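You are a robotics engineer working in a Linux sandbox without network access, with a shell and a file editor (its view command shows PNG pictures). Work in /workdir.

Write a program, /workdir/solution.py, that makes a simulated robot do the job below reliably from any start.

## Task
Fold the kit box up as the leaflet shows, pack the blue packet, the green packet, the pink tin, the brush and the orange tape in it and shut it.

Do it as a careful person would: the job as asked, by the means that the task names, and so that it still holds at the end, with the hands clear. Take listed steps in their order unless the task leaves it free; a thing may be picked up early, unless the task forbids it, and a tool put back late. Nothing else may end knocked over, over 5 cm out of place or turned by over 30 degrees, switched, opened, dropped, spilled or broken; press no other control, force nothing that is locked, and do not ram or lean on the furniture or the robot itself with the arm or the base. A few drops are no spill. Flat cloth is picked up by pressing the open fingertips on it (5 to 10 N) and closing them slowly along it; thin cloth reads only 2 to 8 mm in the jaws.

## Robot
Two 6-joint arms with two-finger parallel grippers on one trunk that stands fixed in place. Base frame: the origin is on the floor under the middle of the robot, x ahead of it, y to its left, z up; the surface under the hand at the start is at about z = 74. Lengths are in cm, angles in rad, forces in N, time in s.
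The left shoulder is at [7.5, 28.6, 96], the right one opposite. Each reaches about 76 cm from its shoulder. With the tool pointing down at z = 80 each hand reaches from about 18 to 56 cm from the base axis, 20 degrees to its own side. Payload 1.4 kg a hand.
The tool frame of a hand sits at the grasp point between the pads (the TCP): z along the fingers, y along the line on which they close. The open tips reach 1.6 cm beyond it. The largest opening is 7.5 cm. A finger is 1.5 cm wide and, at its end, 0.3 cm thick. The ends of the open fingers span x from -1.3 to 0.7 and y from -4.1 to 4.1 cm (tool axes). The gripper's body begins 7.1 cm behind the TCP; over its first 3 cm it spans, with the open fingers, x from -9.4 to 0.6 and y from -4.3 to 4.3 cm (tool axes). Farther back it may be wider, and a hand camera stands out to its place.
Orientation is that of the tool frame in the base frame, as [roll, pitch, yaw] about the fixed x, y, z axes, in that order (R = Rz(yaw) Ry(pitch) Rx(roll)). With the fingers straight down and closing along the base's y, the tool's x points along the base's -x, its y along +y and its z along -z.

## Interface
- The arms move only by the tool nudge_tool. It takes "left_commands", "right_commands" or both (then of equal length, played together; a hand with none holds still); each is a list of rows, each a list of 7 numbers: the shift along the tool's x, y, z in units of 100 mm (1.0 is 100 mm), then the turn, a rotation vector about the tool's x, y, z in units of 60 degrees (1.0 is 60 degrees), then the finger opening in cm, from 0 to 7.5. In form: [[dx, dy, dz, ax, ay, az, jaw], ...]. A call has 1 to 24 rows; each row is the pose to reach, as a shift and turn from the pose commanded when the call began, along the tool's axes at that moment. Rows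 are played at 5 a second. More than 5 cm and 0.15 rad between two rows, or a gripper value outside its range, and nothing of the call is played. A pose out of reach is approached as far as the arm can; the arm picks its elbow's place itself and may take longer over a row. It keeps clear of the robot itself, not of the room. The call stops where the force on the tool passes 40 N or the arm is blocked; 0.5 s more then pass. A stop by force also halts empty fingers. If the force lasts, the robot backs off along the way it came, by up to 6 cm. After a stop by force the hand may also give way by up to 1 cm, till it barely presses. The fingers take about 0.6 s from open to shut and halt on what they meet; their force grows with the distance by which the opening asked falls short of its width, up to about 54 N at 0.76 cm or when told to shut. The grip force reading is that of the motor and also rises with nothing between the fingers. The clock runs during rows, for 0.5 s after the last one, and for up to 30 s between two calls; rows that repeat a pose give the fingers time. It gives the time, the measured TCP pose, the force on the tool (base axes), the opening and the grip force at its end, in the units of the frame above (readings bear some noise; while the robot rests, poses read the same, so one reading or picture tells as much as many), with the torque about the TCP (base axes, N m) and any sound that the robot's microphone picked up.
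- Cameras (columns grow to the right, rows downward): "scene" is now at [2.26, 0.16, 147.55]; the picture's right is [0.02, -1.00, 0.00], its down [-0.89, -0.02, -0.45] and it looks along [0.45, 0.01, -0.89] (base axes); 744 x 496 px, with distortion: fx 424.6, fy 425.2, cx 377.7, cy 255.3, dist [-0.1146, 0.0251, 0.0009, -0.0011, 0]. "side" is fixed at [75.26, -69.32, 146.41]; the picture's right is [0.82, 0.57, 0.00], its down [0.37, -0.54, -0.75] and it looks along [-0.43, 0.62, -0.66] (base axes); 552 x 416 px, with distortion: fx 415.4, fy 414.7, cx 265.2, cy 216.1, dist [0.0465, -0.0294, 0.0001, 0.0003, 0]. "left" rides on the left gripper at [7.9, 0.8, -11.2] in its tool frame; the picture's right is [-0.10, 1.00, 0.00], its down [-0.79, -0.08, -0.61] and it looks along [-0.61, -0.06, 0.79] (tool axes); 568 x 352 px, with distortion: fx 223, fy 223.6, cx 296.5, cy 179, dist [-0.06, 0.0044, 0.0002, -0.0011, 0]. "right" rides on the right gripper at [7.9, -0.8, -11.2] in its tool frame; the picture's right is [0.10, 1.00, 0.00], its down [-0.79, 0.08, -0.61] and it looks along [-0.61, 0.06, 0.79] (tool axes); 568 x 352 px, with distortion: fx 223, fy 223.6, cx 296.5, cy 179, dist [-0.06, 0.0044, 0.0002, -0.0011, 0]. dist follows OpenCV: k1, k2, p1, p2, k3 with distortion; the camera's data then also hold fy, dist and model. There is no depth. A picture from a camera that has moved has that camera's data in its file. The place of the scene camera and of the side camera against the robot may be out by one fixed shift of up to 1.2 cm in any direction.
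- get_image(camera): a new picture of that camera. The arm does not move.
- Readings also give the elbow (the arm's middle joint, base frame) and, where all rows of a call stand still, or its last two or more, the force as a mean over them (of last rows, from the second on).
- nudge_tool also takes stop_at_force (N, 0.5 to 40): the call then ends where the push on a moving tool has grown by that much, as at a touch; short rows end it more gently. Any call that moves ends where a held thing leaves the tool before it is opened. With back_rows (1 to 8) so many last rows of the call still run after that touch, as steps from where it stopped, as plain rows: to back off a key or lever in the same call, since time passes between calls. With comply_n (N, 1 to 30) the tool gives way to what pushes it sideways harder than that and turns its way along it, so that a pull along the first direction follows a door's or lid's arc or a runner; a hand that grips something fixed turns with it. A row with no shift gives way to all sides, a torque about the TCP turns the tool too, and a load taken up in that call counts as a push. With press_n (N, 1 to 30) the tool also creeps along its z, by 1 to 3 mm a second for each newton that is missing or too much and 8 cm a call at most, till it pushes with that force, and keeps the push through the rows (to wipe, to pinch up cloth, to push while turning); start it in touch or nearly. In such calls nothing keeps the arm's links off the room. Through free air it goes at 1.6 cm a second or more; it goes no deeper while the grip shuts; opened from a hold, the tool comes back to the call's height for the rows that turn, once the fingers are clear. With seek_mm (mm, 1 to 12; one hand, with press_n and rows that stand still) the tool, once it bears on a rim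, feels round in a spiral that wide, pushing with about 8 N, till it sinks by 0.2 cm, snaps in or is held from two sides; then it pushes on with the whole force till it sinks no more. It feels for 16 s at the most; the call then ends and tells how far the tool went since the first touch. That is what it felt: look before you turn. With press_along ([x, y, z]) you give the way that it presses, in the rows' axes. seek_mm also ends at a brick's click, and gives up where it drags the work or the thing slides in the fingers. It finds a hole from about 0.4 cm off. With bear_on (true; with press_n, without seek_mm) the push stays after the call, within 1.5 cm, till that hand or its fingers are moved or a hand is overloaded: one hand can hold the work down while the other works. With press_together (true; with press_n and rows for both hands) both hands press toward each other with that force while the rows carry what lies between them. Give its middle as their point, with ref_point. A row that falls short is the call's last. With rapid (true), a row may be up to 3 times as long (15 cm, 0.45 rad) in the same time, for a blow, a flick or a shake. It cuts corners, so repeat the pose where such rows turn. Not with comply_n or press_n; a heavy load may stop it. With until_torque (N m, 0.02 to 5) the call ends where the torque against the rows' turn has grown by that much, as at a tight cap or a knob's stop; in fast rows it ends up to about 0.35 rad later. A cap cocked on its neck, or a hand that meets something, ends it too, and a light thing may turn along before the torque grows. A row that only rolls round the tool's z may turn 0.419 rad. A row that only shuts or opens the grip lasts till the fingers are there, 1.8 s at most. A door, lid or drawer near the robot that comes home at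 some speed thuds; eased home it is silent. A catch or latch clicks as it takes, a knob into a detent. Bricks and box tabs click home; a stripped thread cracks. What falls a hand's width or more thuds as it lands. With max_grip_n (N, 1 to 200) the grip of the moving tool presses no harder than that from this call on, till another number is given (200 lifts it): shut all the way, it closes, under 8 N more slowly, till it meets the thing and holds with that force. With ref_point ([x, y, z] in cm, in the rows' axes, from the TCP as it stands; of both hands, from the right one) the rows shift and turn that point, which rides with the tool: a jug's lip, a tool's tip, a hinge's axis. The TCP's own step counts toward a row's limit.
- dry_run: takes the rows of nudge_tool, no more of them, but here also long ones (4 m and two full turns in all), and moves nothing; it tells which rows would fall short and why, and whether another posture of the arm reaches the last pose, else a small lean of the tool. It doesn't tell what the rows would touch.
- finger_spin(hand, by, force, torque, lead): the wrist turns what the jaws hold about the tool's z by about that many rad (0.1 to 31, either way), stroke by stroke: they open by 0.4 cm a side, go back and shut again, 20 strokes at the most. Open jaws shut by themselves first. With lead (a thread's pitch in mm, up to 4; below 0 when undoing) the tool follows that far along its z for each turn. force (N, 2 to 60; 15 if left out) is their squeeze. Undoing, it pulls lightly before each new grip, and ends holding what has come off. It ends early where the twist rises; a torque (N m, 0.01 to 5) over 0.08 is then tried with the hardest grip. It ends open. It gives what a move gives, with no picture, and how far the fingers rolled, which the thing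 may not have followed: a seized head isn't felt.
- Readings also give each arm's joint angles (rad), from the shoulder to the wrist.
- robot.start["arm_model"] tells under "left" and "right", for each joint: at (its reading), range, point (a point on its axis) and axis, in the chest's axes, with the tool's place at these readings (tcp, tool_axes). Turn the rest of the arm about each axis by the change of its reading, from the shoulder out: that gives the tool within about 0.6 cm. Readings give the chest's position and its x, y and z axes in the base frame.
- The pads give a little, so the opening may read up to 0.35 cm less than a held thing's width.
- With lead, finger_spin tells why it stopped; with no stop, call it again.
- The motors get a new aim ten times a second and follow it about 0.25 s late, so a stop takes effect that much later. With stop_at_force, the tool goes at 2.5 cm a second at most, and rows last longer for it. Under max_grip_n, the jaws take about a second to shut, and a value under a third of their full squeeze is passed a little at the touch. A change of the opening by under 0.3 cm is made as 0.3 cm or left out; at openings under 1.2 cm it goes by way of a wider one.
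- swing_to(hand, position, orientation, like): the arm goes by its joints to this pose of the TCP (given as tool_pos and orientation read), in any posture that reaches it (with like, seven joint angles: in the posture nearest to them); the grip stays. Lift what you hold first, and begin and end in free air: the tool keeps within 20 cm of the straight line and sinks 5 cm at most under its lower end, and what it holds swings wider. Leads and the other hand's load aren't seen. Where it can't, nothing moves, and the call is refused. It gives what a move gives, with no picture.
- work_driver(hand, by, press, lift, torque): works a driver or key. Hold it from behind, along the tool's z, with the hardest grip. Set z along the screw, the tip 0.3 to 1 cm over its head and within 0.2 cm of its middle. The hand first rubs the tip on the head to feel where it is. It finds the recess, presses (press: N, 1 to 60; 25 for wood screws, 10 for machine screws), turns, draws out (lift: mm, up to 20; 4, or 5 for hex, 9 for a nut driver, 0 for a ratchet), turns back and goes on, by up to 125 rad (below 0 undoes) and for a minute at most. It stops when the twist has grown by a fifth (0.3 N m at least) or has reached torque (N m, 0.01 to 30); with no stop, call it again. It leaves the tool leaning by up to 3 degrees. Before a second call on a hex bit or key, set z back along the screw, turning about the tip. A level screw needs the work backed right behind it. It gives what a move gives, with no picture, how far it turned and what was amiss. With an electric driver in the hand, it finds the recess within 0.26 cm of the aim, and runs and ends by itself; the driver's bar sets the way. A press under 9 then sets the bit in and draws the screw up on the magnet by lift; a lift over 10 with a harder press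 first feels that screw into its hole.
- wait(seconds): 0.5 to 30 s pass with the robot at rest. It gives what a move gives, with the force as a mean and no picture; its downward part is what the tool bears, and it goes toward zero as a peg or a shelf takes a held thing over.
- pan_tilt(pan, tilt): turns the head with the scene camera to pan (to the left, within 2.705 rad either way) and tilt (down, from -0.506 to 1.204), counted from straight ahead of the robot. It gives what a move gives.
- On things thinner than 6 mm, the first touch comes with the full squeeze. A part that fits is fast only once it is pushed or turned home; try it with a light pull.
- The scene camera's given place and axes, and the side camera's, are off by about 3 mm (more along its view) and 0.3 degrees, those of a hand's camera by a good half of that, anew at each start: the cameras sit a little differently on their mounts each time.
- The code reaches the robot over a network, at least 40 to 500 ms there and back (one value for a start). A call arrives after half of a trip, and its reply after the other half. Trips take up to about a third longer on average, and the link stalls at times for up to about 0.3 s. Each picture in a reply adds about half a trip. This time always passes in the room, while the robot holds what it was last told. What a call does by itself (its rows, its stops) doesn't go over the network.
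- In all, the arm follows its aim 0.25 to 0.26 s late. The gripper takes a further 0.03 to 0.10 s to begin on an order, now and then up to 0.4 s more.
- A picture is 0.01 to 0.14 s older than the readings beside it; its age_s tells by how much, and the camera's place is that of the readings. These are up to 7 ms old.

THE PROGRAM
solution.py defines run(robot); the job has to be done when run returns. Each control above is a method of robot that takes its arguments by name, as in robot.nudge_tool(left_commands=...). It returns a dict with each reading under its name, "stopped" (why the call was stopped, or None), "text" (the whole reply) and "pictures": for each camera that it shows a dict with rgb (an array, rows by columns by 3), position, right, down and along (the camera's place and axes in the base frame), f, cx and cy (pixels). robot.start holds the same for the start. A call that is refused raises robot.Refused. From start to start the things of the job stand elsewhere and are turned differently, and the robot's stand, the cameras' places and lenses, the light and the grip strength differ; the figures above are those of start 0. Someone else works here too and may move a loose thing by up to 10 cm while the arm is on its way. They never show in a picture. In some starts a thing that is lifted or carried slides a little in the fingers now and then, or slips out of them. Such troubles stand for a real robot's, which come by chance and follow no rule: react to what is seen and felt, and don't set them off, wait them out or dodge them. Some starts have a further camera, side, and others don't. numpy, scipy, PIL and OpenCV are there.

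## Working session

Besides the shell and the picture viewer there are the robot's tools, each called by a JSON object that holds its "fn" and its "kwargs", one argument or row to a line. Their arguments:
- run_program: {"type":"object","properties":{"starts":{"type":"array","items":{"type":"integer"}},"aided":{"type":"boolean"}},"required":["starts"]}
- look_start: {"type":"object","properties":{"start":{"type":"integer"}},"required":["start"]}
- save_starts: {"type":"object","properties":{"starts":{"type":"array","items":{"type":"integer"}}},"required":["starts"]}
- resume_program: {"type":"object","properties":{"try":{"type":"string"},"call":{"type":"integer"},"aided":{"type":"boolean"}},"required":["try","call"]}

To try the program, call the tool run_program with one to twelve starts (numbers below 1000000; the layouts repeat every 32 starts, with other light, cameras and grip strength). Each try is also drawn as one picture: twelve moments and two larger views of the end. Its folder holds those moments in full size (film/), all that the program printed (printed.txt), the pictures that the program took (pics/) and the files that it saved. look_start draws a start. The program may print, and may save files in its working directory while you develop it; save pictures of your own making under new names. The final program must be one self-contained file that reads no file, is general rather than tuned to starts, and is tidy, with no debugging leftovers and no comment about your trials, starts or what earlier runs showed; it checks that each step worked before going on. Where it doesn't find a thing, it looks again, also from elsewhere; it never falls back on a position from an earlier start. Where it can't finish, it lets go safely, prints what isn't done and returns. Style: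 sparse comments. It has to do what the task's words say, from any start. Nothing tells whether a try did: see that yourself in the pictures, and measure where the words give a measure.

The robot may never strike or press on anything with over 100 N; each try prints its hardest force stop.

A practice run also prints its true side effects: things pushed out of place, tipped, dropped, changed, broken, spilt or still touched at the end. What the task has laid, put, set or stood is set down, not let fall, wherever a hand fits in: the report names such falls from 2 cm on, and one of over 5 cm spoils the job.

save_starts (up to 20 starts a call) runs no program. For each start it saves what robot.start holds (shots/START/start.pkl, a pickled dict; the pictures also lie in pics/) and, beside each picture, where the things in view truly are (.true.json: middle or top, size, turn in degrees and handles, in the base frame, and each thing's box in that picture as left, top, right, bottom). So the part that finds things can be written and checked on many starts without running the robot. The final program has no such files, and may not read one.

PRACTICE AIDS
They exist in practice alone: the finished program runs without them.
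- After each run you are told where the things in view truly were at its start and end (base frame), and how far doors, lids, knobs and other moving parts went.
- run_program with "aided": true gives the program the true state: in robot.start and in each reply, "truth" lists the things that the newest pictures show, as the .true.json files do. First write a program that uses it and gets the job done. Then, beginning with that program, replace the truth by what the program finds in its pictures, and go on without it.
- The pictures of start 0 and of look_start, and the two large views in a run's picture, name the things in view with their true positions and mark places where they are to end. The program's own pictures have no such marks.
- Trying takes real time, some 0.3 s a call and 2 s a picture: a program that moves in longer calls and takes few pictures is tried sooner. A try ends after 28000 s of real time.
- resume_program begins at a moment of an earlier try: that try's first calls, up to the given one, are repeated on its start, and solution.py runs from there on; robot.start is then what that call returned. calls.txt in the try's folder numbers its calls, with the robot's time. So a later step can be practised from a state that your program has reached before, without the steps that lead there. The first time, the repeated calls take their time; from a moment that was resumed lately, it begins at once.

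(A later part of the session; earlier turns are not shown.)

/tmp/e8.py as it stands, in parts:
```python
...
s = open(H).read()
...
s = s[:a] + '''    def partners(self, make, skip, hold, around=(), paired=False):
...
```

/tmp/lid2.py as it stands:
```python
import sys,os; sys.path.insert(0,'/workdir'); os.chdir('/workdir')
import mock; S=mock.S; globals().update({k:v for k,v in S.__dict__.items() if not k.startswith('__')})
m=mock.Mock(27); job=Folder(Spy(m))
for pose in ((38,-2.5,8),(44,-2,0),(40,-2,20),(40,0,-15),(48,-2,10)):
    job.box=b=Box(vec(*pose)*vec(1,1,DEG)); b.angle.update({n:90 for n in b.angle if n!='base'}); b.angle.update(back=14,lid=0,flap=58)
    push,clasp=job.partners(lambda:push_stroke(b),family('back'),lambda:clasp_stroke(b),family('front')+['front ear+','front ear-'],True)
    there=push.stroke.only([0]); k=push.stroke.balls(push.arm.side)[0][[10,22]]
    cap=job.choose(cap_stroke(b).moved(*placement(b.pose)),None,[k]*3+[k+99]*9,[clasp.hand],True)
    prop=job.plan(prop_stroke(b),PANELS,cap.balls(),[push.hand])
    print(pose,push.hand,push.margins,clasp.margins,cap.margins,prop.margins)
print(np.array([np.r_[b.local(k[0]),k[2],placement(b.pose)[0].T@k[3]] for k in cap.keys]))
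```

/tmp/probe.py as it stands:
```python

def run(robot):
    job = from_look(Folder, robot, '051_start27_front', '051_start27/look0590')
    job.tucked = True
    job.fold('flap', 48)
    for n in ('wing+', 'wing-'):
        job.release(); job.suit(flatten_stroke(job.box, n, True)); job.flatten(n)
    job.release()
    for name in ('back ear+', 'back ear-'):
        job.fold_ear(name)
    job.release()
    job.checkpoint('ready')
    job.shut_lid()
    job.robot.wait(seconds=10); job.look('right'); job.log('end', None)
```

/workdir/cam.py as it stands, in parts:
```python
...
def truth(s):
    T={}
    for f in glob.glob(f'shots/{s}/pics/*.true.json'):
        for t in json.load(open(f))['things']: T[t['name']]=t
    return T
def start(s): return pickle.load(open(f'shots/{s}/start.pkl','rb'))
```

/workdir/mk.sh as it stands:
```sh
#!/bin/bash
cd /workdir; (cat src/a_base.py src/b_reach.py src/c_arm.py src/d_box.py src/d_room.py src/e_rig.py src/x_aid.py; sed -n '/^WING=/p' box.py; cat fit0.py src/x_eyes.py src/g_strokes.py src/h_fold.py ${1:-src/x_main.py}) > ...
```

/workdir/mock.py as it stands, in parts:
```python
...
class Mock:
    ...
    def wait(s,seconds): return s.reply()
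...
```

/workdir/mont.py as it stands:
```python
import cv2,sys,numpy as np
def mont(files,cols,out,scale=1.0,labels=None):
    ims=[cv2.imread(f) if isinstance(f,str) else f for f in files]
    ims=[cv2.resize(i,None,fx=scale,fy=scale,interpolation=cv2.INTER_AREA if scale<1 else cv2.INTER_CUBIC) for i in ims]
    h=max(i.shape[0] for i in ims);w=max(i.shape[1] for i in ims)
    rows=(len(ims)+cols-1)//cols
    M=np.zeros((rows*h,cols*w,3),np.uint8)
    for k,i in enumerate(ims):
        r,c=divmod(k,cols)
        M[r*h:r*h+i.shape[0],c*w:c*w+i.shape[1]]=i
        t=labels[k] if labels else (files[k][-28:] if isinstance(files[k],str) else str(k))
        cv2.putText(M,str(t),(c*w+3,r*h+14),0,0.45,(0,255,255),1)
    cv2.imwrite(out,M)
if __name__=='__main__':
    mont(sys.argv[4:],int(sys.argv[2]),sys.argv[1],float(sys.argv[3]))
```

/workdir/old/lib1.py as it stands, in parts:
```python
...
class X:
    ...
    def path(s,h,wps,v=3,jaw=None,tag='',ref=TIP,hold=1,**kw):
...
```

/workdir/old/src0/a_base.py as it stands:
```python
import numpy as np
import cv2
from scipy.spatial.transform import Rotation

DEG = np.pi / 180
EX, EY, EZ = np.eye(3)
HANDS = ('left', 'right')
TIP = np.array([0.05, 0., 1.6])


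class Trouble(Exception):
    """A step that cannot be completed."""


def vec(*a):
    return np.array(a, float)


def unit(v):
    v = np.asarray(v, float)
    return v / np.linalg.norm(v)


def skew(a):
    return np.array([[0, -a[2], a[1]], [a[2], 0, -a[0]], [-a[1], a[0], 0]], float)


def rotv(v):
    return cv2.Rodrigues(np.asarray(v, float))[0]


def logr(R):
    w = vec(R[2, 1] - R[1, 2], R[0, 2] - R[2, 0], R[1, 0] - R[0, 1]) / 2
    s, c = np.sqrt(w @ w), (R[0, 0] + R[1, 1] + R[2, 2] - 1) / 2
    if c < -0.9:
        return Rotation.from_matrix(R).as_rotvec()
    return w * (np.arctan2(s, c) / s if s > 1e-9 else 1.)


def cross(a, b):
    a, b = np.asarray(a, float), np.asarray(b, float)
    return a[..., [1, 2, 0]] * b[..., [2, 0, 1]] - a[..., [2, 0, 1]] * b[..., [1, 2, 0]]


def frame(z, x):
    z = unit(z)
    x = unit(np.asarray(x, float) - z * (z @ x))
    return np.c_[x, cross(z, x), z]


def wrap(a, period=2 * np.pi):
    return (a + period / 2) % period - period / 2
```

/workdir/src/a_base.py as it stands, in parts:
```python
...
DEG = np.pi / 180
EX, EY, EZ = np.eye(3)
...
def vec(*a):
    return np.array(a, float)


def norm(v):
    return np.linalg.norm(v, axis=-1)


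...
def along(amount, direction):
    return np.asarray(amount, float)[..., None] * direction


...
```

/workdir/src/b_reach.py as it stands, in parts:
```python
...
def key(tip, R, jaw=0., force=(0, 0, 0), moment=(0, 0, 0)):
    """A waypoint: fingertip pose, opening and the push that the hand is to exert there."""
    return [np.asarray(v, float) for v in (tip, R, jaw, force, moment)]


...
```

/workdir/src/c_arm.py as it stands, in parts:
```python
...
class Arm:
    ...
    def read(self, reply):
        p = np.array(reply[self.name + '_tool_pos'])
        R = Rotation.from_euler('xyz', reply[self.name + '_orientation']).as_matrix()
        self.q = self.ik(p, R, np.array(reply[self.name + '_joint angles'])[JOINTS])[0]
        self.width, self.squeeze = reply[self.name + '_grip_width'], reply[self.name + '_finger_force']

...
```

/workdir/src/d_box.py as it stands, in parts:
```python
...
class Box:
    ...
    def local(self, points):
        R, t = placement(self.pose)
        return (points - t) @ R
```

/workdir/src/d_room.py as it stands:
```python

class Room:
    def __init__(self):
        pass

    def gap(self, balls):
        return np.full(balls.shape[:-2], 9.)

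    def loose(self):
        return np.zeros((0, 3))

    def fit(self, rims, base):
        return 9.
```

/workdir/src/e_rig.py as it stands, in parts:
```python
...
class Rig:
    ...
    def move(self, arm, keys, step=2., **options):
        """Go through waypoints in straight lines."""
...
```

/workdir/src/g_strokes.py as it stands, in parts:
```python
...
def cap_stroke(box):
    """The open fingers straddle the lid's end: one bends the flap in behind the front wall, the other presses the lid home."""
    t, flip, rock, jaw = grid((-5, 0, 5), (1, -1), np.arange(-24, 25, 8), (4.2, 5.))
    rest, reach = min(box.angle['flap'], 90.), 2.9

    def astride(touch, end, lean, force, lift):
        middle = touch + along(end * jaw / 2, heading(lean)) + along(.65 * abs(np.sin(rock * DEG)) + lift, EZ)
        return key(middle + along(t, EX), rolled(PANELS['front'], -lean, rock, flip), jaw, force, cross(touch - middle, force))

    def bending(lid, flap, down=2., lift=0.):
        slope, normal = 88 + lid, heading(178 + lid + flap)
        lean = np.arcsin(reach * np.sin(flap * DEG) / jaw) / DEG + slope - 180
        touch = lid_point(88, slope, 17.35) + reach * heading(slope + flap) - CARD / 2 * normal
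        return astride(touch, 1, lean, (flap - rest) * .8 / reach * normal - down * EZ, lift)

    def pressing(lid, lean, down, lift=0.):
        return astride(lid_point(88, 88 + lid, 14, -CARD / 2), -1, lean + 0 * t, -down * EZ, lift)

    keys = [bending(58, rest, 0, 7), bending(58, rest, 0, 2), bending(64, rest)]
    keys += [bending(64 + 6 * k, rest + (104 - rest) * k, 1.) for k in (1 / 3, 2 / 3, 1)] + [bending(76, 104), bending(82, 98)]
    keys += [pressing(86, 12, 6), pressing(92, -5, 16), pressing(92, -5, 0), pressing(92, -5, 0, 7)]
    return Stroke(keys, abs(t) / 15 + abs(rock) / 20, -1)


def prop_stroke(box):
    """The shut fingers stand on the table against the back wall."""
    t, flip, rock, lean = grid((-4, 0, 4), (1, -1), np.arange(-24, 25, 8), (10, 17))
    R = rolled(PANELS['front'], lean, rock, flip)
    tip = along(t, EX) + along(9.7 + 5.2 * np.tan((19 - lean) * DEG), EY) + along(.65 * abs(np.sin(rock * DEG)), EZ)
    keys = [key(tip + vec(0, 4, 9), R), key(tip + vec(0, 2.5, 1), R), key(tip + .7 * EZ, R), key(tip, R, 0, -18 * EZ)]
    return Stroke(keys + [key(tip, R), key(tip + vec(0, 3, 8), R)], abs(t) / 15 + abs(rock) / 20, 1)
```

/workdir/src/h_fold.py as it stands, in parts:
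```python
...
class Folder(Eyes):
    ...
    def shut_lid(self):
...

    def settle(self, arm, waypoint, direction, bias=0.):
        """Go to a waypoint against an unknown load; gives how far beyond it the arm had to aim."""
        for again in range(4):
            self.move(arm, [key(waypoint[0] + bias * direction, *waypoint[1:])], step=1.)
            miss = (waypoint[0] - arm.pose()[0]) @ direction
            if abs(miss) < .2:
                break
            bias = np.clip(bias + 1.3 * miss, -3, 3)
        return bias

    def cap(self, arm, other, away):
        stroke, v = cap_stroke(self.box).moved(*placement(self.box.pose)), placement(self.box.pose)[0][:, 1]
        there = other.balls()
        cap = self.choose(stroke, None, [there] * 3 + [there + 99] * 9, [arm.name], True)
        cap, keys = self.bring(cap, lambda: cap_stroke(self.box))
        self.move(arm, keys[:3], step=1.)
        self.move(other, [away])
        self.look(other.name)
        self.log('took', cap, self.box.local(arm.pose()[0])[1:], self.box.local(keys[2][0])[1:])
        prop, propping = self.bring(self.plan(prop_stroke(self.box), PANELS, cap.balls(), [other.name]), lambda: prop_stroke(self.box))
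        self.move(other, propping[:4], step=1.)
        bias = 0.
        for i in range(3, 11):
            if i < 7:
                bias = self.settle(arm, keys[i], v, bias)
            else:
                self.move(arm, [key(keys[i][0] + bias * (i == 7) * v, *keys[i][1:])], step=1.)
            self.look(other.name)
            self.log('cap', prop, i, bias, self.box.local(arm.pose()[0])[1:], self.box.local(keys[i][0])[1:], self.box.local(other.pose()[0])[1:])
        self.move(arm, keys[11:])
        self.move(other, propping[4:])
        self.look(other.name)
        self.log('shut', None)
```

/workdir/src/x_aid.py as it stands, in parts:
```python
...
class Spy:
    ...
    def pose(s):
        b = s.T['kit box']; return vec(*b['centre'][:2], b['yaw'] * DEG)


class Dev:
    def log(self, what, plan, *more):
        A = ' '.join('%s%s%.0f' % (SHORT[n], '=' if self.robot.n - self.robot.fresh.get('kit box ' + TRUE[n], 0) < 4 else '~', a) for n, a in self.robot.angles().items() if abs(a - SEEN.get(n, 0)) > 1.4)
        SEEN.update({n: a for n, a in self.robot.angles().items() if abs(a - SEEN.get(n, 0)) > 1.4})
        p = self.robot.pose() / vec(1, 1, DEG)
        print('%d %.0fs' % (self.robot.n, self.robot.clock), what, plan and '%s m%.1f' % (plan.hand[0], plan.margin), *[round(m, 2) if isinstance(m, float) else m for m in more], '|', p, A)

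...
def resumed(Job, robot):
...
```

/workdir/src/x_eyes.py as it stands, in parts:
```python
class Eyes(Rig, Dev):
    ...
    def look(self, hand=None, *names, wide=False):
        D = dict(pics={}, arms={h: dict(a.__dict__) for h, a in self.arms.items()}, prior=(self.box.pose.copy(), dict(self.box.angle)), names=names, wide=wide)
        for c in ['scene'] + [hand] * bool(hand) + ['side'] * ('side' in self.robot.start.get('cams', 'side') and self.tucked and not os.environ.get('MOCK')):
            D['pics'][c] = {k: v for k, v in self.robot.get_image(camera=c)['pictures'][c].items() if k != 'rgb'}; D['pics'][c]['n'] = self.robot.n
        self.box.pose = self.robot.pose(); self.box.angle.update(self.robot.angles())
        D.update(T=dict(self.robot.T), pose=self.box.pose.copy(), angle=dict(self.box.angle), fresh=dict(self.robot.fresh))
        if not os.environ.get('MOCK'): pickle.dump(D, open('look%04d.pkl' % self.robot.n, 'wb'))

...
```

```bash
cd /workdir; cat > /tmp/e11.py <<'EOF'
from sys import path; path.append('/tmp'); from sub import *
sub(G, "np.arange(-24, 25, 8), (4.2, 5.))", "np.arange(-24, 25, 8), (4.4, 5.))")
sub(G, "min(box.angle['flap'], 90.), 2.9", "min(box.angle['flap'], 90.), 3.15")
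sub(G, "rest + (104 - rest) * k, 1.)", "rest + (101 - rest) * k, 1.)")
sub(G, "bending(76, 104), bending(82, 98)", "bending(76, 101), bending(81, 98)")
sub(G, "(flap - rest) * .8 / reach", "(flap - rest) * .75 / reach")
sub(G, "bending(58, rest, 0, 7), bending(58, rest, 0, 2)", "bending(58, rest, 0, 5), bending(58, rest, 0, 2)")
EOF
python3 /tmp/e11.py; ./mk.sh /tmp/probe.py; python3 /tmp/lid2.py | head -5
```

```text
(38, -2.5, 8) left [ 2.8  7.   6.2  3.8 18.5  9.   6.8 14.5] [ 8.1  6.4  4.7 15.6 24.1  9.  15.  10.1  7.3] [ 2.7  0.9  5.5 18.8 23.6  9.  17.2  1.2] [ 13.8   4.2   6.2  12.6  17.4   9.   13.5 198.    2.7]
(44, -2, 0) left [ 6.9  7.   6.6  3.8 38.5  9.   6.8 14.5] [ 4.   6.4  4.8 15.6 33.5  9.  15.3 10.1  7.3] [ 2.5  1.   5.5 19.8 30.1  9.  18.8  0.6] [  6.2   4.2   6.4  12.6  33.5   9.   13.3 198.    3.1]
(40, -2, 20) left [ 2.5  7.   5.6  3.8  3.8  9.   7.1 13.3] [ 3.4  6.4  4.7 15.6 32.5  9.  14.5 10.1  7.7] [ 3.4  1.   5.4 19.8 27.3  9.  17.8  2.9] [ 17.    2.7   6.1  11.5  15.4   9.   13.5 198.    3.7]
(40, 0, -15) left [ 2.6  6.7  6.3  7.  30.4  9.   8.5 10.6] [ 9.   6.4  4.4 15.6 16.2  9.  16.  10.1  7.7] [ 3.4  0.9  5.1 18.8 19.2  9.  18.4  1.4] [  5.5   4.2   6.4  12.6  32.6   9.   13.1 198.    2.9]
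(48, -2, 10) left [ 4.2  7.   6.5  3.8 34.1  9.   7.3 14.5] [ 3.6  6.4  4.7 15.6 34.9  9.  14.8  9.   5.8] [ 1.3  1.   5.4 19.4 36.7  9.  19.2  0. ] [  5.4   4.2   6.5  12.6  36.4   9.   13.4 198.    3.3]
```

{"fn": "resume_program", "kwargs": {
  "try": "051_start27",
  "call": 590,
  "aided": true
}}

```text
start 27: the program ran to its end; ended at 1212 s after 167 calls; force stops 0; side effects: wj kit lid is still touched; picture: runs/060_start27/film.png
truly, at the start (base frame, cm): kit box middle [44.3, -5.6, 74.1], turned 5.0 degrees; blue packet middle [36.0, -42.2, 74.9], turned -77.0 degrees; kit box inside top [44.3, -5.4, 74.3], turned 5.0 degrees; green packet middle [52.5, -47.4, 74.9], turned 61.0 degrees; pink tin middle [57.8, -34.0, 74.8], turned 19.0 degrees; brush middle [42.0, 37.0, 74.9], turned -46.0 degrees; orange tape middle [62.8, 32.6, 74.9], turned -150.0 degrees; kit box lid flap middle [41.6, 28.0, 74.1], turned to 0.0 degrees (shut 90.0, open 0.0); kit box left lid wing middle [30.8, 16.7, 74.1], turned to 0.0 degrees (shut 90.0, open 0.0); kit box lid middle [42.5, 17.3, 74.1], turned to 0.0 degrees (shut 90.0, open 0.0); kit box left front ear middle [32.6, -18.3, 74.1], turned to -0.0 degrees (shut 90.0, open 0.0); kit box inner wall middle [45.7, -23.0, 74.1], turned to -0.0 degrees (shut 90.0, open 0.0); kit box right lid wing middle [54.1, 18.6, 74.1], turned to 0.0 degrees (shut 90.0, open 0.0); kit box wall top middle [45.4, -20.1, 74.1], turned to -0.0 degrees (shut 90.0, open 0.0); kit box left back ear middle [30.7, 5.1, 74.1], turned to 0.0 degrees (shut 90.0, open 0.0)
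truly, at the end (base frame, cm): kit box middle [42.9, -9.1, 74.1], turned 7.0 degrees; blue packet middle [36.0, -42.2, 74.9], turned -77.0 degrees; kit box inside top [42.9, -8.9, 74.3], turned 7.0 degrees; green packet middle [52.5, -47.4, 74.9], turned 61.0 degrees; pink tin middle [57.8, -34.0, 74.8], turned 19.0 degrees; orange tape middle [62.8, 32.6, 74.9], turned -150.0 degrees; kit box lid flap middle [44.0, -16.9, 86.9], turned to 32.7 degrees (shut 90.0, open 0.0); kit box back wall middle [41.7, 0.2, 76.7], turned to 84.4 degrees (shut 90.0, open 0.0); kit box wall top middle [44.1, -17.9, 79.3], turned to 79.8 degrees (shut 90.0, open 0.0); kit box lid middle [42.7, -7.2, 83.2], turned to 68.6 degrees (shut 90.0, open 0.0); kit box left back ear middle [34.5, -1.3, 76.7], turned to 89.2 degrees (shut 90.0, open 0.0); kit box inner wall middle [44.0, -17.5, 76.9], turned to 99.2 degrees (shut 90.0, open 0.0); kit box front wall middle [44.1, -18.2, 76.7], turned to 89.5 degrees (shut 90.0, open 0.0); kit box left lid wing middle [33.3, -9.6, 81.5], turned to 90.8 degrees (shut 90.0, open 0.0); kit box right lid wing middle [52.4, -7.1, 81.5], turned to 91.9 degrees (shut 90.0, open 0.0); kit box left side middle [32.9, -10.4, 76.7], turned to 89.5 degrees (shut 90.0, open 0.0)
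truly, parts that move: kit box lid flap turns from 90 (shut) to 0 (open) degrees: 0 at the start, 0 to 117.6 on the way, 32.7 at the end; kit box left lid wing turns from 90 (shut) to 0 (open) degrees: 0 at the start, 0 to 172 on the way, 90.8 at the end; kit box lid turns from 90 (shut) to 0 (open) degrees: 0 at the start, -0.1 to 88 on the way, 68.6 at the end; kit box left front ear turns from 90 (shut) to 0 (open) degrees: -0 at the start, -0 to 91.1 on the way, 89.6 at the end; kit box inner wall turns from 90 (shut) to 0 (open) degrees: -0 at the start, -0.1 to 111.1 on the way, 99.2 at the end; kit box right lid wing turns from 90 (shut) to 0 (open) degrees: 0 at the start, 0 to 172 on the way, 91.9 at the end; kit box wall top turns from 90 (shut) to 0 (open) degrees: -0 at the start, -0 to 95.1 on the way, 79.8 at the end; kit box left back ear turns from 90 (shut) to 0 (open) degrees: 0 at the start, 0 to 90 on the way, 89.2 at the end
604 1031s pinch l m1.9 flap 5.44 3.24 | [42.1 -8.8  5. ] fro~90 top~79 inn~100 fla=13 s+=90 fe+~90 be+=80 w+=78 s-~90 fe-=90 be-=83 w-=75
617 1046s roll l m4.7 flap [118.] 0.22 | [42.7 -8.7  6. ] fla=59
629 1066s   flat l m3.0 [ 6.4 26.4  0.4] [ -2.   -0.8 -18.4] | [42.7 -8.7  7. ] w+=172
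633 1068s flatten l m3.0 wing+ | [42.7 -8.7  7. ] w+=92
646 1093s   flat l m4.6 [-6.5 24.5  0.7] [  2.3   0.4 -13.5] | [42.8 -8.6  7. ] w-=172
650 1096s flatten l m4.6 wing- | [42.8 -8.6  7. ] w-=92
checkpoint ready call 652
670 1126s lift l m0.6 [66.] 0.29 | [42.8 -9.2  7. ] top=83 inn=98 bac~54 lid=12 be-=87 w-=90
674 1129s lifted l m0.6 | [42.8 -9.2  7. ] top=81 inn=100 bac~9 lid=7 be-=84
684 1146s up l m4.0 | [42.8 -9.2  7. ] bac~90 lid=27
692 1155s over l m4.0 [ 1.9 10.1] | [42.9 -9.7  7. ] lid=56 be+=90
701 1163s took r m1.1 [-6.7 11.9] [-6.7 12.2] | [42.9 -9.6  7. ] lid=62 be-~90
712 1174s cap l m2.7 3 -1.39 [-7.2 10.8] [-7.  11.3] [10.5 -0. ] | [42.7 -9.1  6. ] lid=66 fla=62
718 1178s cap l m2.7 4 -2.65 [-7.4 10.1] [-7.5 10.3] [ 9.7 -0. ] | [42.6 -8.3  6. ] lid=67 fla=68
725 1182s cap l m2.7 5 -3.0 [-5.9 10.2] [-6.9  9.5] [ 9.7 -0. ] | [42.6 -8.3  6. ] lid=65 fla=92
732 1187s cap l m2.7 6 -3.0 [-6.5  8.7] [-7.3  7.9] [ 9.7 -0. ] | [42.6 -8.3  6. ] lid=70
736 1188s cap l m2.7 7 -3.0 [-7.2  7.5] [-7.6  6.6] [ 9.7 -0. ] | [42.6 -8.3  6. ] lid=75 fla=84
740 1191s cap l m2.7 8 -3.0 [-7.9  5.5] [-8.2  6.4] [ 9.7 -0. ] | [42.6 -8.3  7. ] lid=86 fla=38
744 1194s cap l m2.7 9 -3.0 [-7.8  5.7] [-8.3  5.5] [ 9.7 -0. ] | [42.6 -8.3  7. ] lid=88 fla=11
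748 1196s cap l m2.7 10 -3.0 [-7.9  5.8] [-8.3  5.5] [ 9.7 -0. ] | [42.6 -8.3  7. ] fla=23
753 1201s shut None | [42.9 -9.1  7. ] bac=84 lid=69 fla=33
757 1212s end None | [42.9 -9.1  7. ]
```

```bash
cd /workdir; cat > /tmp/e12.py <<'EOF'
from sys import path; path.append('/tmp'); from sub import *
sub(G, "rest + (101 - rest) * k, 1.)", "rest + (108 - rest) * k, 1.)")
sub(G, "bending(76, 101), bending(81, 98)", "bending(76, 106), bending(81, 101)")
sub(G, "(flap - rest) * .75 / reach", "(flap - rest) * .45 / reach")
sub(G, "np.arange(-24, 25, 8), (10, 17))", "np.arange(-24, 25, 8), (12, 19))")
sub(G, "along(9.7 + 5.2 * np.tan((19 - lean) * DEG), EY)", "9.7 * EY")
h = open(H).read()
a, b = h.index("    def settle"), h.index("    def cap(")
h = h[:a] + '''    def settle(self, arm, waypoint, bias, limit):
        """Go to a waypoint against an unknown load; gives how far beyond it the arm had to aim."""
        for again in range(4):
            self.move(arm, [key(waypoint[0] + bias, *waypoint[1:])], step=1.)
            better = np.clip(bias + waypoint[0] - arm.pose()[0], -limit, limit)
            if norm(better - bias) < .25:
                break
            bias = better
        return bias

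''' + h[b:]
a, b = h.index("        bias = 0.\n        for i in range(3, 11)"), h.index("            self.look(other.name)\n            self.log('cap'")
h = h[:a] + '''        self.box.pose[:2] += (self.box.local(other.pose()[0])[1] - 9.7) * v[:2]
        keys, bias = self.again(cap, cap_stroke(self.box)), np.zeros(3)
        for i in range(3, 11):
            if i < 8:
                bias = self.settle(arm, keys[i], bias, vec(3, 3, 1))
            else:
                self.move(arm, keys[i:i + 1], step=1.)
''' + h[b:]
open(H, 'w').write(h)
EOF
python3 /tmp/e12.py; cat > /tmp/probe.py <<'EOF'

def run(robot):
    job, at = resumed(Folder, robot)
    job.shut_lid()
    job.robot.wait(seconds=10); job.look('right'); job.log('end', None)
EOF
./mk.sh /tmp/probe.py
```

```text
(no output)
```

{"fn": "resume_program", "kwargs": {
  "try": "060_start27",
  "call": 652,
  "aided": true
}}

```text
start 27: the program ran to its end; ended at 1207 s after 101 calls; force stops 0; side effects: none; picture: runs/061_start27/film.png
truly, at the start (base frame, cm): kit box middle [44.3, -5.6, 74.1], turned 5.0 degrees; blue packet middle [36.0, -42.2, 74.9], turned -77.0 degrees; kit box inside top [44.3, -5.4, 74.3], turned 5.0 degrees; green packet middle [52.5, -47.4, 74.9], turned 61.0 degrees; pink tin middle [57.8, -34.0, 74.8], turned 19.0 degrees; brush middle [42.0, 37.0, 74.9], turned -46.0 degrees; orange tape middle [62.8, 32.6, 74.9], turned -150.0 degrees; kit box lid flap middle [41.6, 28.0, 74.1], turned to 0.0 degrees (shut 90.0, open 0.0); kit box left lid wing middle [30.8, 16.7, 74.1], turned to 0.0 degrees (shut 90.0, open 0.0); kit box lid middle [42.5, 17.3, 74.1], turned to 0.0 degrees (shut 90.0, open 0.0); kit box left front ear middle [32.6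, -18.3, 74.1], turned to -0.0 degrees (shut 90.0, open 0.0); kit box inner wall middle [45.7, -23.0, 74.1], turned to -0.0 degrees (shut 90.0, open 0.0); kit box right lid wing middle [54.1, 18.6, 74.1], turned to 0.0 degrees (shut 90.0, open 0.0); kit box wall top middle [45.4, -20.1, 74.1], turned to -0.0 degrees (shut 90.0, open 0.0); kit box left back ear middle [30.7, 5.1, 74.1], turned to 0.0 degrees (shut 90.0, open 0.0)
truly, at the end (base frame, cm): blue packet middle [36.0, -42.2, 74.9], turned -77.0 degrees; kit box inside top [43.0, -9.5, 74.3], turned 6.0 degrees; green packet middle [52.5, -47.4, 74.9], turned 61.0 degrees; pink tin middle [57.8, -34.0, 74.8], turned 19.0 degrees; orange tape middle [62.8, 32.6, 74.9], turned -150.0 degrees; kit box back wall middle [42.0, -0.4, 76.7], turned to 87.7 degrees (shut 90.0, open 0.0); kit box wall top middle [44.0, -18.5, 79.3], turned to 82.0 degrees (shut 90.0, open 0.0); kit box left back ear middle [34.8, -1.6, 76.7], turned to 89.5 degrees (shut 90.0, open 0.0); kit box lid middle [42.9, -9.0, 78.9], turned to 94.5 degrees (shut 90.0, open 0.0); kit box inner wall middle [43.9, -18.1, 76.8], turned to 97.7 degrees (shut 90.0, open 0.0); kit box lid flap middle [43.9, -17.7, 76.5], turned to 84.6 degrees (shut 90.0, open 0.0); kit box front wall middle [44.0, -18.8, 76.7], turned to 89.5 degrees (shut 90.0, open 0.0); kit box left front ear middle [36.8, -19.2, 76.7], turned to 89.6 degrees (shut 90.0, open 0.0); kit box left lid wing middle [33.4, -10.2, 76.9], turned to 90.8 degrees (shut 90.0, open 0.0); kit box right lid wing middle [52.6, -8.2, 76.9], turned to 91.4 degrees (shut 90.0, open 0.0); kit box left side middle [32.9, -10.7, 76.7], turned to 89.6 degrees (shut 90.0, open 0.0)
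truly, parts that move: kit box lid flap turns from 90 (shut) to 0 (open) degrees: 0 at the start, 0 to 117.6 on the way, 84.6 at the end; kit box left lid wing turns from 90 (shut) to 0 (open) degrees: 0 at the start, 0 to 172 on the way, 90.8 at the end; kit box lid turns from 90 (shut) to 0 (open) degrees: 0 at the start, -0.1 to 94.5 on the way, 94.5 at the end; kit box left front ear turns from 90 (shut) to 0 (open) degrees: -0 at the start, -0 to 89.8 on the way, 89.6 at the end; kit box inner wall turns from 90 (shut) to 0 (open) degrees: -0 at the start, -0 to 101 on the way, 97.7 at the end; kit box right lid wing turns from 90 (shut) to 0 (open) degrees: 0 at the start, 0 to 172 on the way, 91.4 at the end; kit box wall top turns from 90 (shut) to 0 (open) degrees: -0 at the start, -0 to 82.8 on the way, 82 at the end; kit box left back ear turns from 90 (shut) to 0 (open) degrees: 0 at the start, 0 to 90 on the way, 89.5 at the end
resumed /workdir/ck/060_start27_ready.pkl
670 1126s lift l m0.6 [66.] 0.29 | [42.8 -9.2  7. ] fro=90 top=83 inn=98 bac~54 lid=12 fla=59 s+=89 fe+~90 be+~80 w+~92 s-=90 fe-~90 be-=87 w-=90
674 1129s lifted l m0.6 | [42.9 -9.2  7. ] top=80 inn=100 bac~10 lid=8 be-=84
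684 1146s up l m4.7 | [42.9 -9.2  7. ] bac~89 lid=29
692 1155s over l m4.7 [ 1.6 10.2] | [42.9 -9.5  7. ] lid=56 be+=90
701 1162s took r m1.5 [-6.6 11.9] [-6.6 12.2] | [42.9 -9.5  7. ] lid=62 be-~90
713 1174s cap l m2.9 3 [ 0.5 -0.4  0.4] [-6.5 11.1] [-6.5 11.2] [9.5 0. ] | [42.9 -8.9  7. ] lid=64 fla=69
719 1178s cap l m2.9 4 [ 0.5 -1.3  0.2] [-5.8 10.3] [-6.  10.2] [9.5 0. ] | [43.  -8.9  7. ] fla=89
724 1180s cap l m2.9 5 [ 0.5 -1.9 -0.2] [-5.2  9.3] [-5.2  9.3] [9.5 0. ] | [43.  -8.9  7. ] lid=68 fla=102
728 1182s cap l m2.9 6 [ 0.5 -1.9 -0.2] [-5.7  7.9] [-5.7  7.8] [9.6 0. ] | [43.  -8.9  7. ] lid=74 fla=99
732 1184s cap l m2.9 7 [ 0.5 -1.9 -0.2] [-6.1  6.8] [-6.2  6.6] [9.5 0. ] | [43.  -8.9  7. ] lid=77 fla=96
736 1187s cap l m2.9 8 [ 0.5 -1.9 -0.2] [-6.   5.6] [-6.3  6.4] [10.1  0. ] | [43.  -9.5  6. ] bac=87 lid=89 fla=90
740 1189s cap l m2.9 9 [ 0.5 -1.9 -0.2] [-6.   4.8] [-6.3  5.5] [10.2 -0. ] | [43.  -9.6  6. ] top=82 inn=98 lid=94 fla=85
744 1191s cap l m2.9 10 [ 0.5 -1.9 -0.2] [-6.   5.4] [-6.2  5.5] [10.3  0. ] | [43.  -9.7  6. ] 
749 1196s shut None | [43.  -9.7  6. ] 
753 1207s end None | [43.  -9.7  6. ]
```

```bash
cd /workdir; python3 mont.py v/p.png 4 .66 $(for s in 0 1 2 3 4 5 6 7 8 9 10 11 12 13 14 15; do ls shots/$s/pics/*scene.png; done); cat cam.py; cat shots/3/pics/000_scene.json; ls runs/*/look*.pkl | cut -d/ -f2 | uniq -c | tr '\n' ' '; ls runs/*/cal*.pkl | cut -d/ -f2 | uniq -c | tr '\n' ' '
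```

```text
import numpy as np, cv2, json, pickle, glob
def project(p,P):
    P=np.asarray(P,float); d=P-np.asarray(p['position'])
    x=d@np.asarray(p['right']); y=d@np.asarray(p['down']); z=d@np.asarray(p['along'])
    x=x/z;y=y/z;k1,k2,p1,p2,k3=p['dist'];r=x*x+y*y
    g=1+k1*r+k2*r*r+k3*r**3
    xd=x*g+2*p1*x*y+p2*(r+2*x*x); yd=y*g+p1*(r+2*y*y)+2*p2*x*y
    return np.stack([p['f']*xd+p['cx'],p['fy']*yd+p['cy']],-1)
def truth(s):
    T={}
    for f in glob.glob(f'shots/{s}/pics/*.true.json'):
        for t in json.load(open(f))['things']: T[t['name']]=t
    return T
def start(s): return pickle.load(open(f'shots/{s}/start.pkl','rb'))
{"position": [2.83, 0.89, 148.13], "right": [0.1185, -0.993, 0.0], "down": [-0.8449, -0.1008, -0.5254], "along": [0.5217, 0.0622, -0.8509], "f": 379.9, "cx": 377.7, "cy": 255.3, "fy": 380.4, "dist": [-0.1146, 0.0251, 0.0009, -0.0011, 0], "model": "radial", "age_s": 0.11}    105 034_start27       6 035_start27      19 036_start27      66 037_start27      27 038_start27      11 039_start27      61 040_start27      11 041_start27      54 042_start27      30 045_start27      42 046_start27      14 047_start27      31 048_start27       7 049_start27       6 050_start27      61 051_start27      22 052_start27      11 053_start27       1 054_start27       2 055_start27      16 056_start27      17 057_start27      18 058_start27      20 059_start27      30 060_start27      20 061_start27      12 034_start27 
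```

View /workdir/v/p.png

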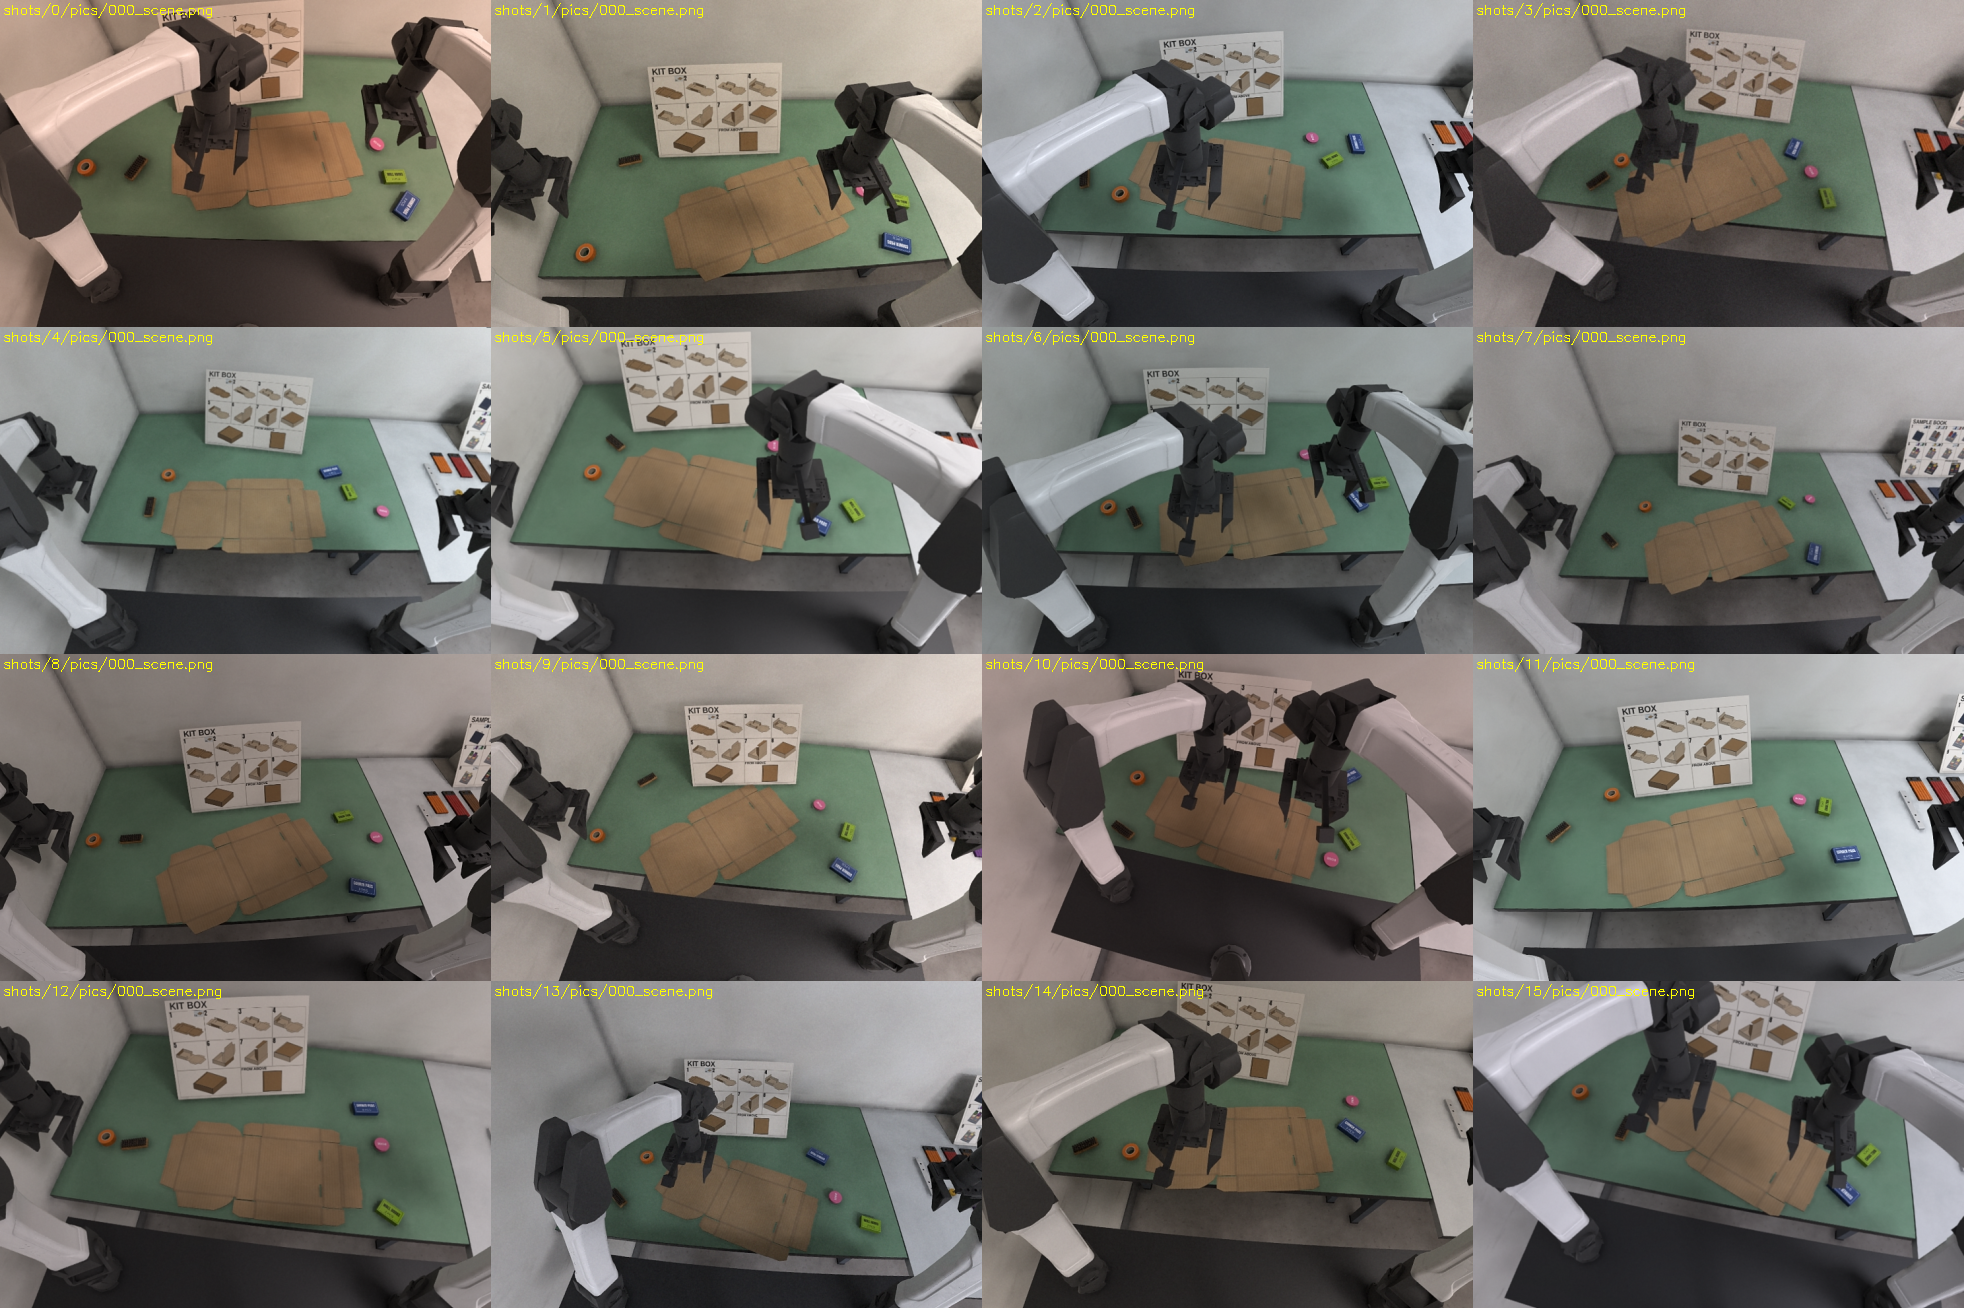

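```bash
cd /workdir; cat > data.py <<'EOF'
import pickle, glob, json, os, numpy as np, cv2
_idx = {}
def index(run):
    if run not in _idx:
        _idx[run] = [(f, json.load(open(f))) for f in sorted(glob.glob(f'/workdir/runs/{run}/pics/*.json'), key=lambda f: int(os.path.basename(f).split('_')[0])) if 'true' not in f]
    return _idx[run]
def load(f):
    D = pickle.load(open(f, 'rb')); run = f.split('/')[-2]; I = index(run)
    hand = [c for c in D['pics'] if c in ('left', 'right')]
    if 'files' not in D:
        off = None
        if hand:
            p = D['pics'][hand[0]]
            c = [int(os.path.basename(g).split('_')[0]) - p['n'] for g, j in I if g.endswith(hand[0] + '.json') and np.allclose(j['position'], p['position'], atol=.011) and np.allclose(j['along'], p['along'], atol=2e-4)]
            if c: off = min(c, key=lambda o: abs(o - _idx.get(run + 'off', o))); _idx[run + 'off'] = off
        off = _idx.get(run + 'off') if off is None else off
        for c, p in list(D['pics'].items()):
            g = '/workdir/runs/%s/pics/%03d_%s.png' % (run, p['n'] + (off or 0), c)
            if os.path.exists(g): p['rgb'] = cv2.imread(g)[..., ::-1].copy(); p['file'] = g
            else: del D['pics'][c]
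    return D
EOF
python3 - <<'EOF'
import sys; sys.path.insert(0,'/workdir')
from data import *
L=sorted(glob.glob('/workdir/runs/034_start27/look*.pkl')); ims=[]
for f in [L[i] for i in (3,12,40)]+[sorted(glob.glob('/workdir/runs/051_start27/look*.pkl'))[i] for i in (2,12,50)]:
    D=load(f); P=D['pics']; h=[c for c in P if c!='scene' and c!='side']
    a=cv2.resize(P['scene']['rgb'][150:385,200:560],None,fx=1.5,fy=1.5,interpolation=cv2.INTER_CUBIC)[:352]
    ims.append(np.hstack([a,P[h[0]]['rgb'] if h else np.zeros((352,568,3),'uint8')])); print(f,list(P))
cv2.imwrite('/workdir/v/p.png',np.vstack([np.hstack(ims[i:i+2]) for i in (0,2,4)])[...,::-1])
from cam import *
import os; os.chdir('/workdir')
print({round(truth(s)['kit box']['centre'][2],1) for s in range(32) if 'kit box' in truth(s)})
T=truth(1)
for n in ('blue packet','green packet','pink tin','brush','orange tape'): print({k:v for k,v in T.get(n,truth(4)[n]).items()})
print(sorted({n for s in range(32) for n in truth(s) if 'kit box' not in n}))
print([ (start(s)['pictures']['scene']['f'], start(s)['pictures']['left']['f']) for s in range(8)])
EOF
```

```text
/workdir/runs/034_start27/look0049.pkl ['scene', 'right']
/workdir/runs/034_start27/look0102.pkl ['scene', 'left']
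/workdir/runs/034_start27/look0252.pkl ['scene', 'right']Traceback (most recent call last):
  File "<stdin>", line 6, in <module>
KeyError: 'scene'
```

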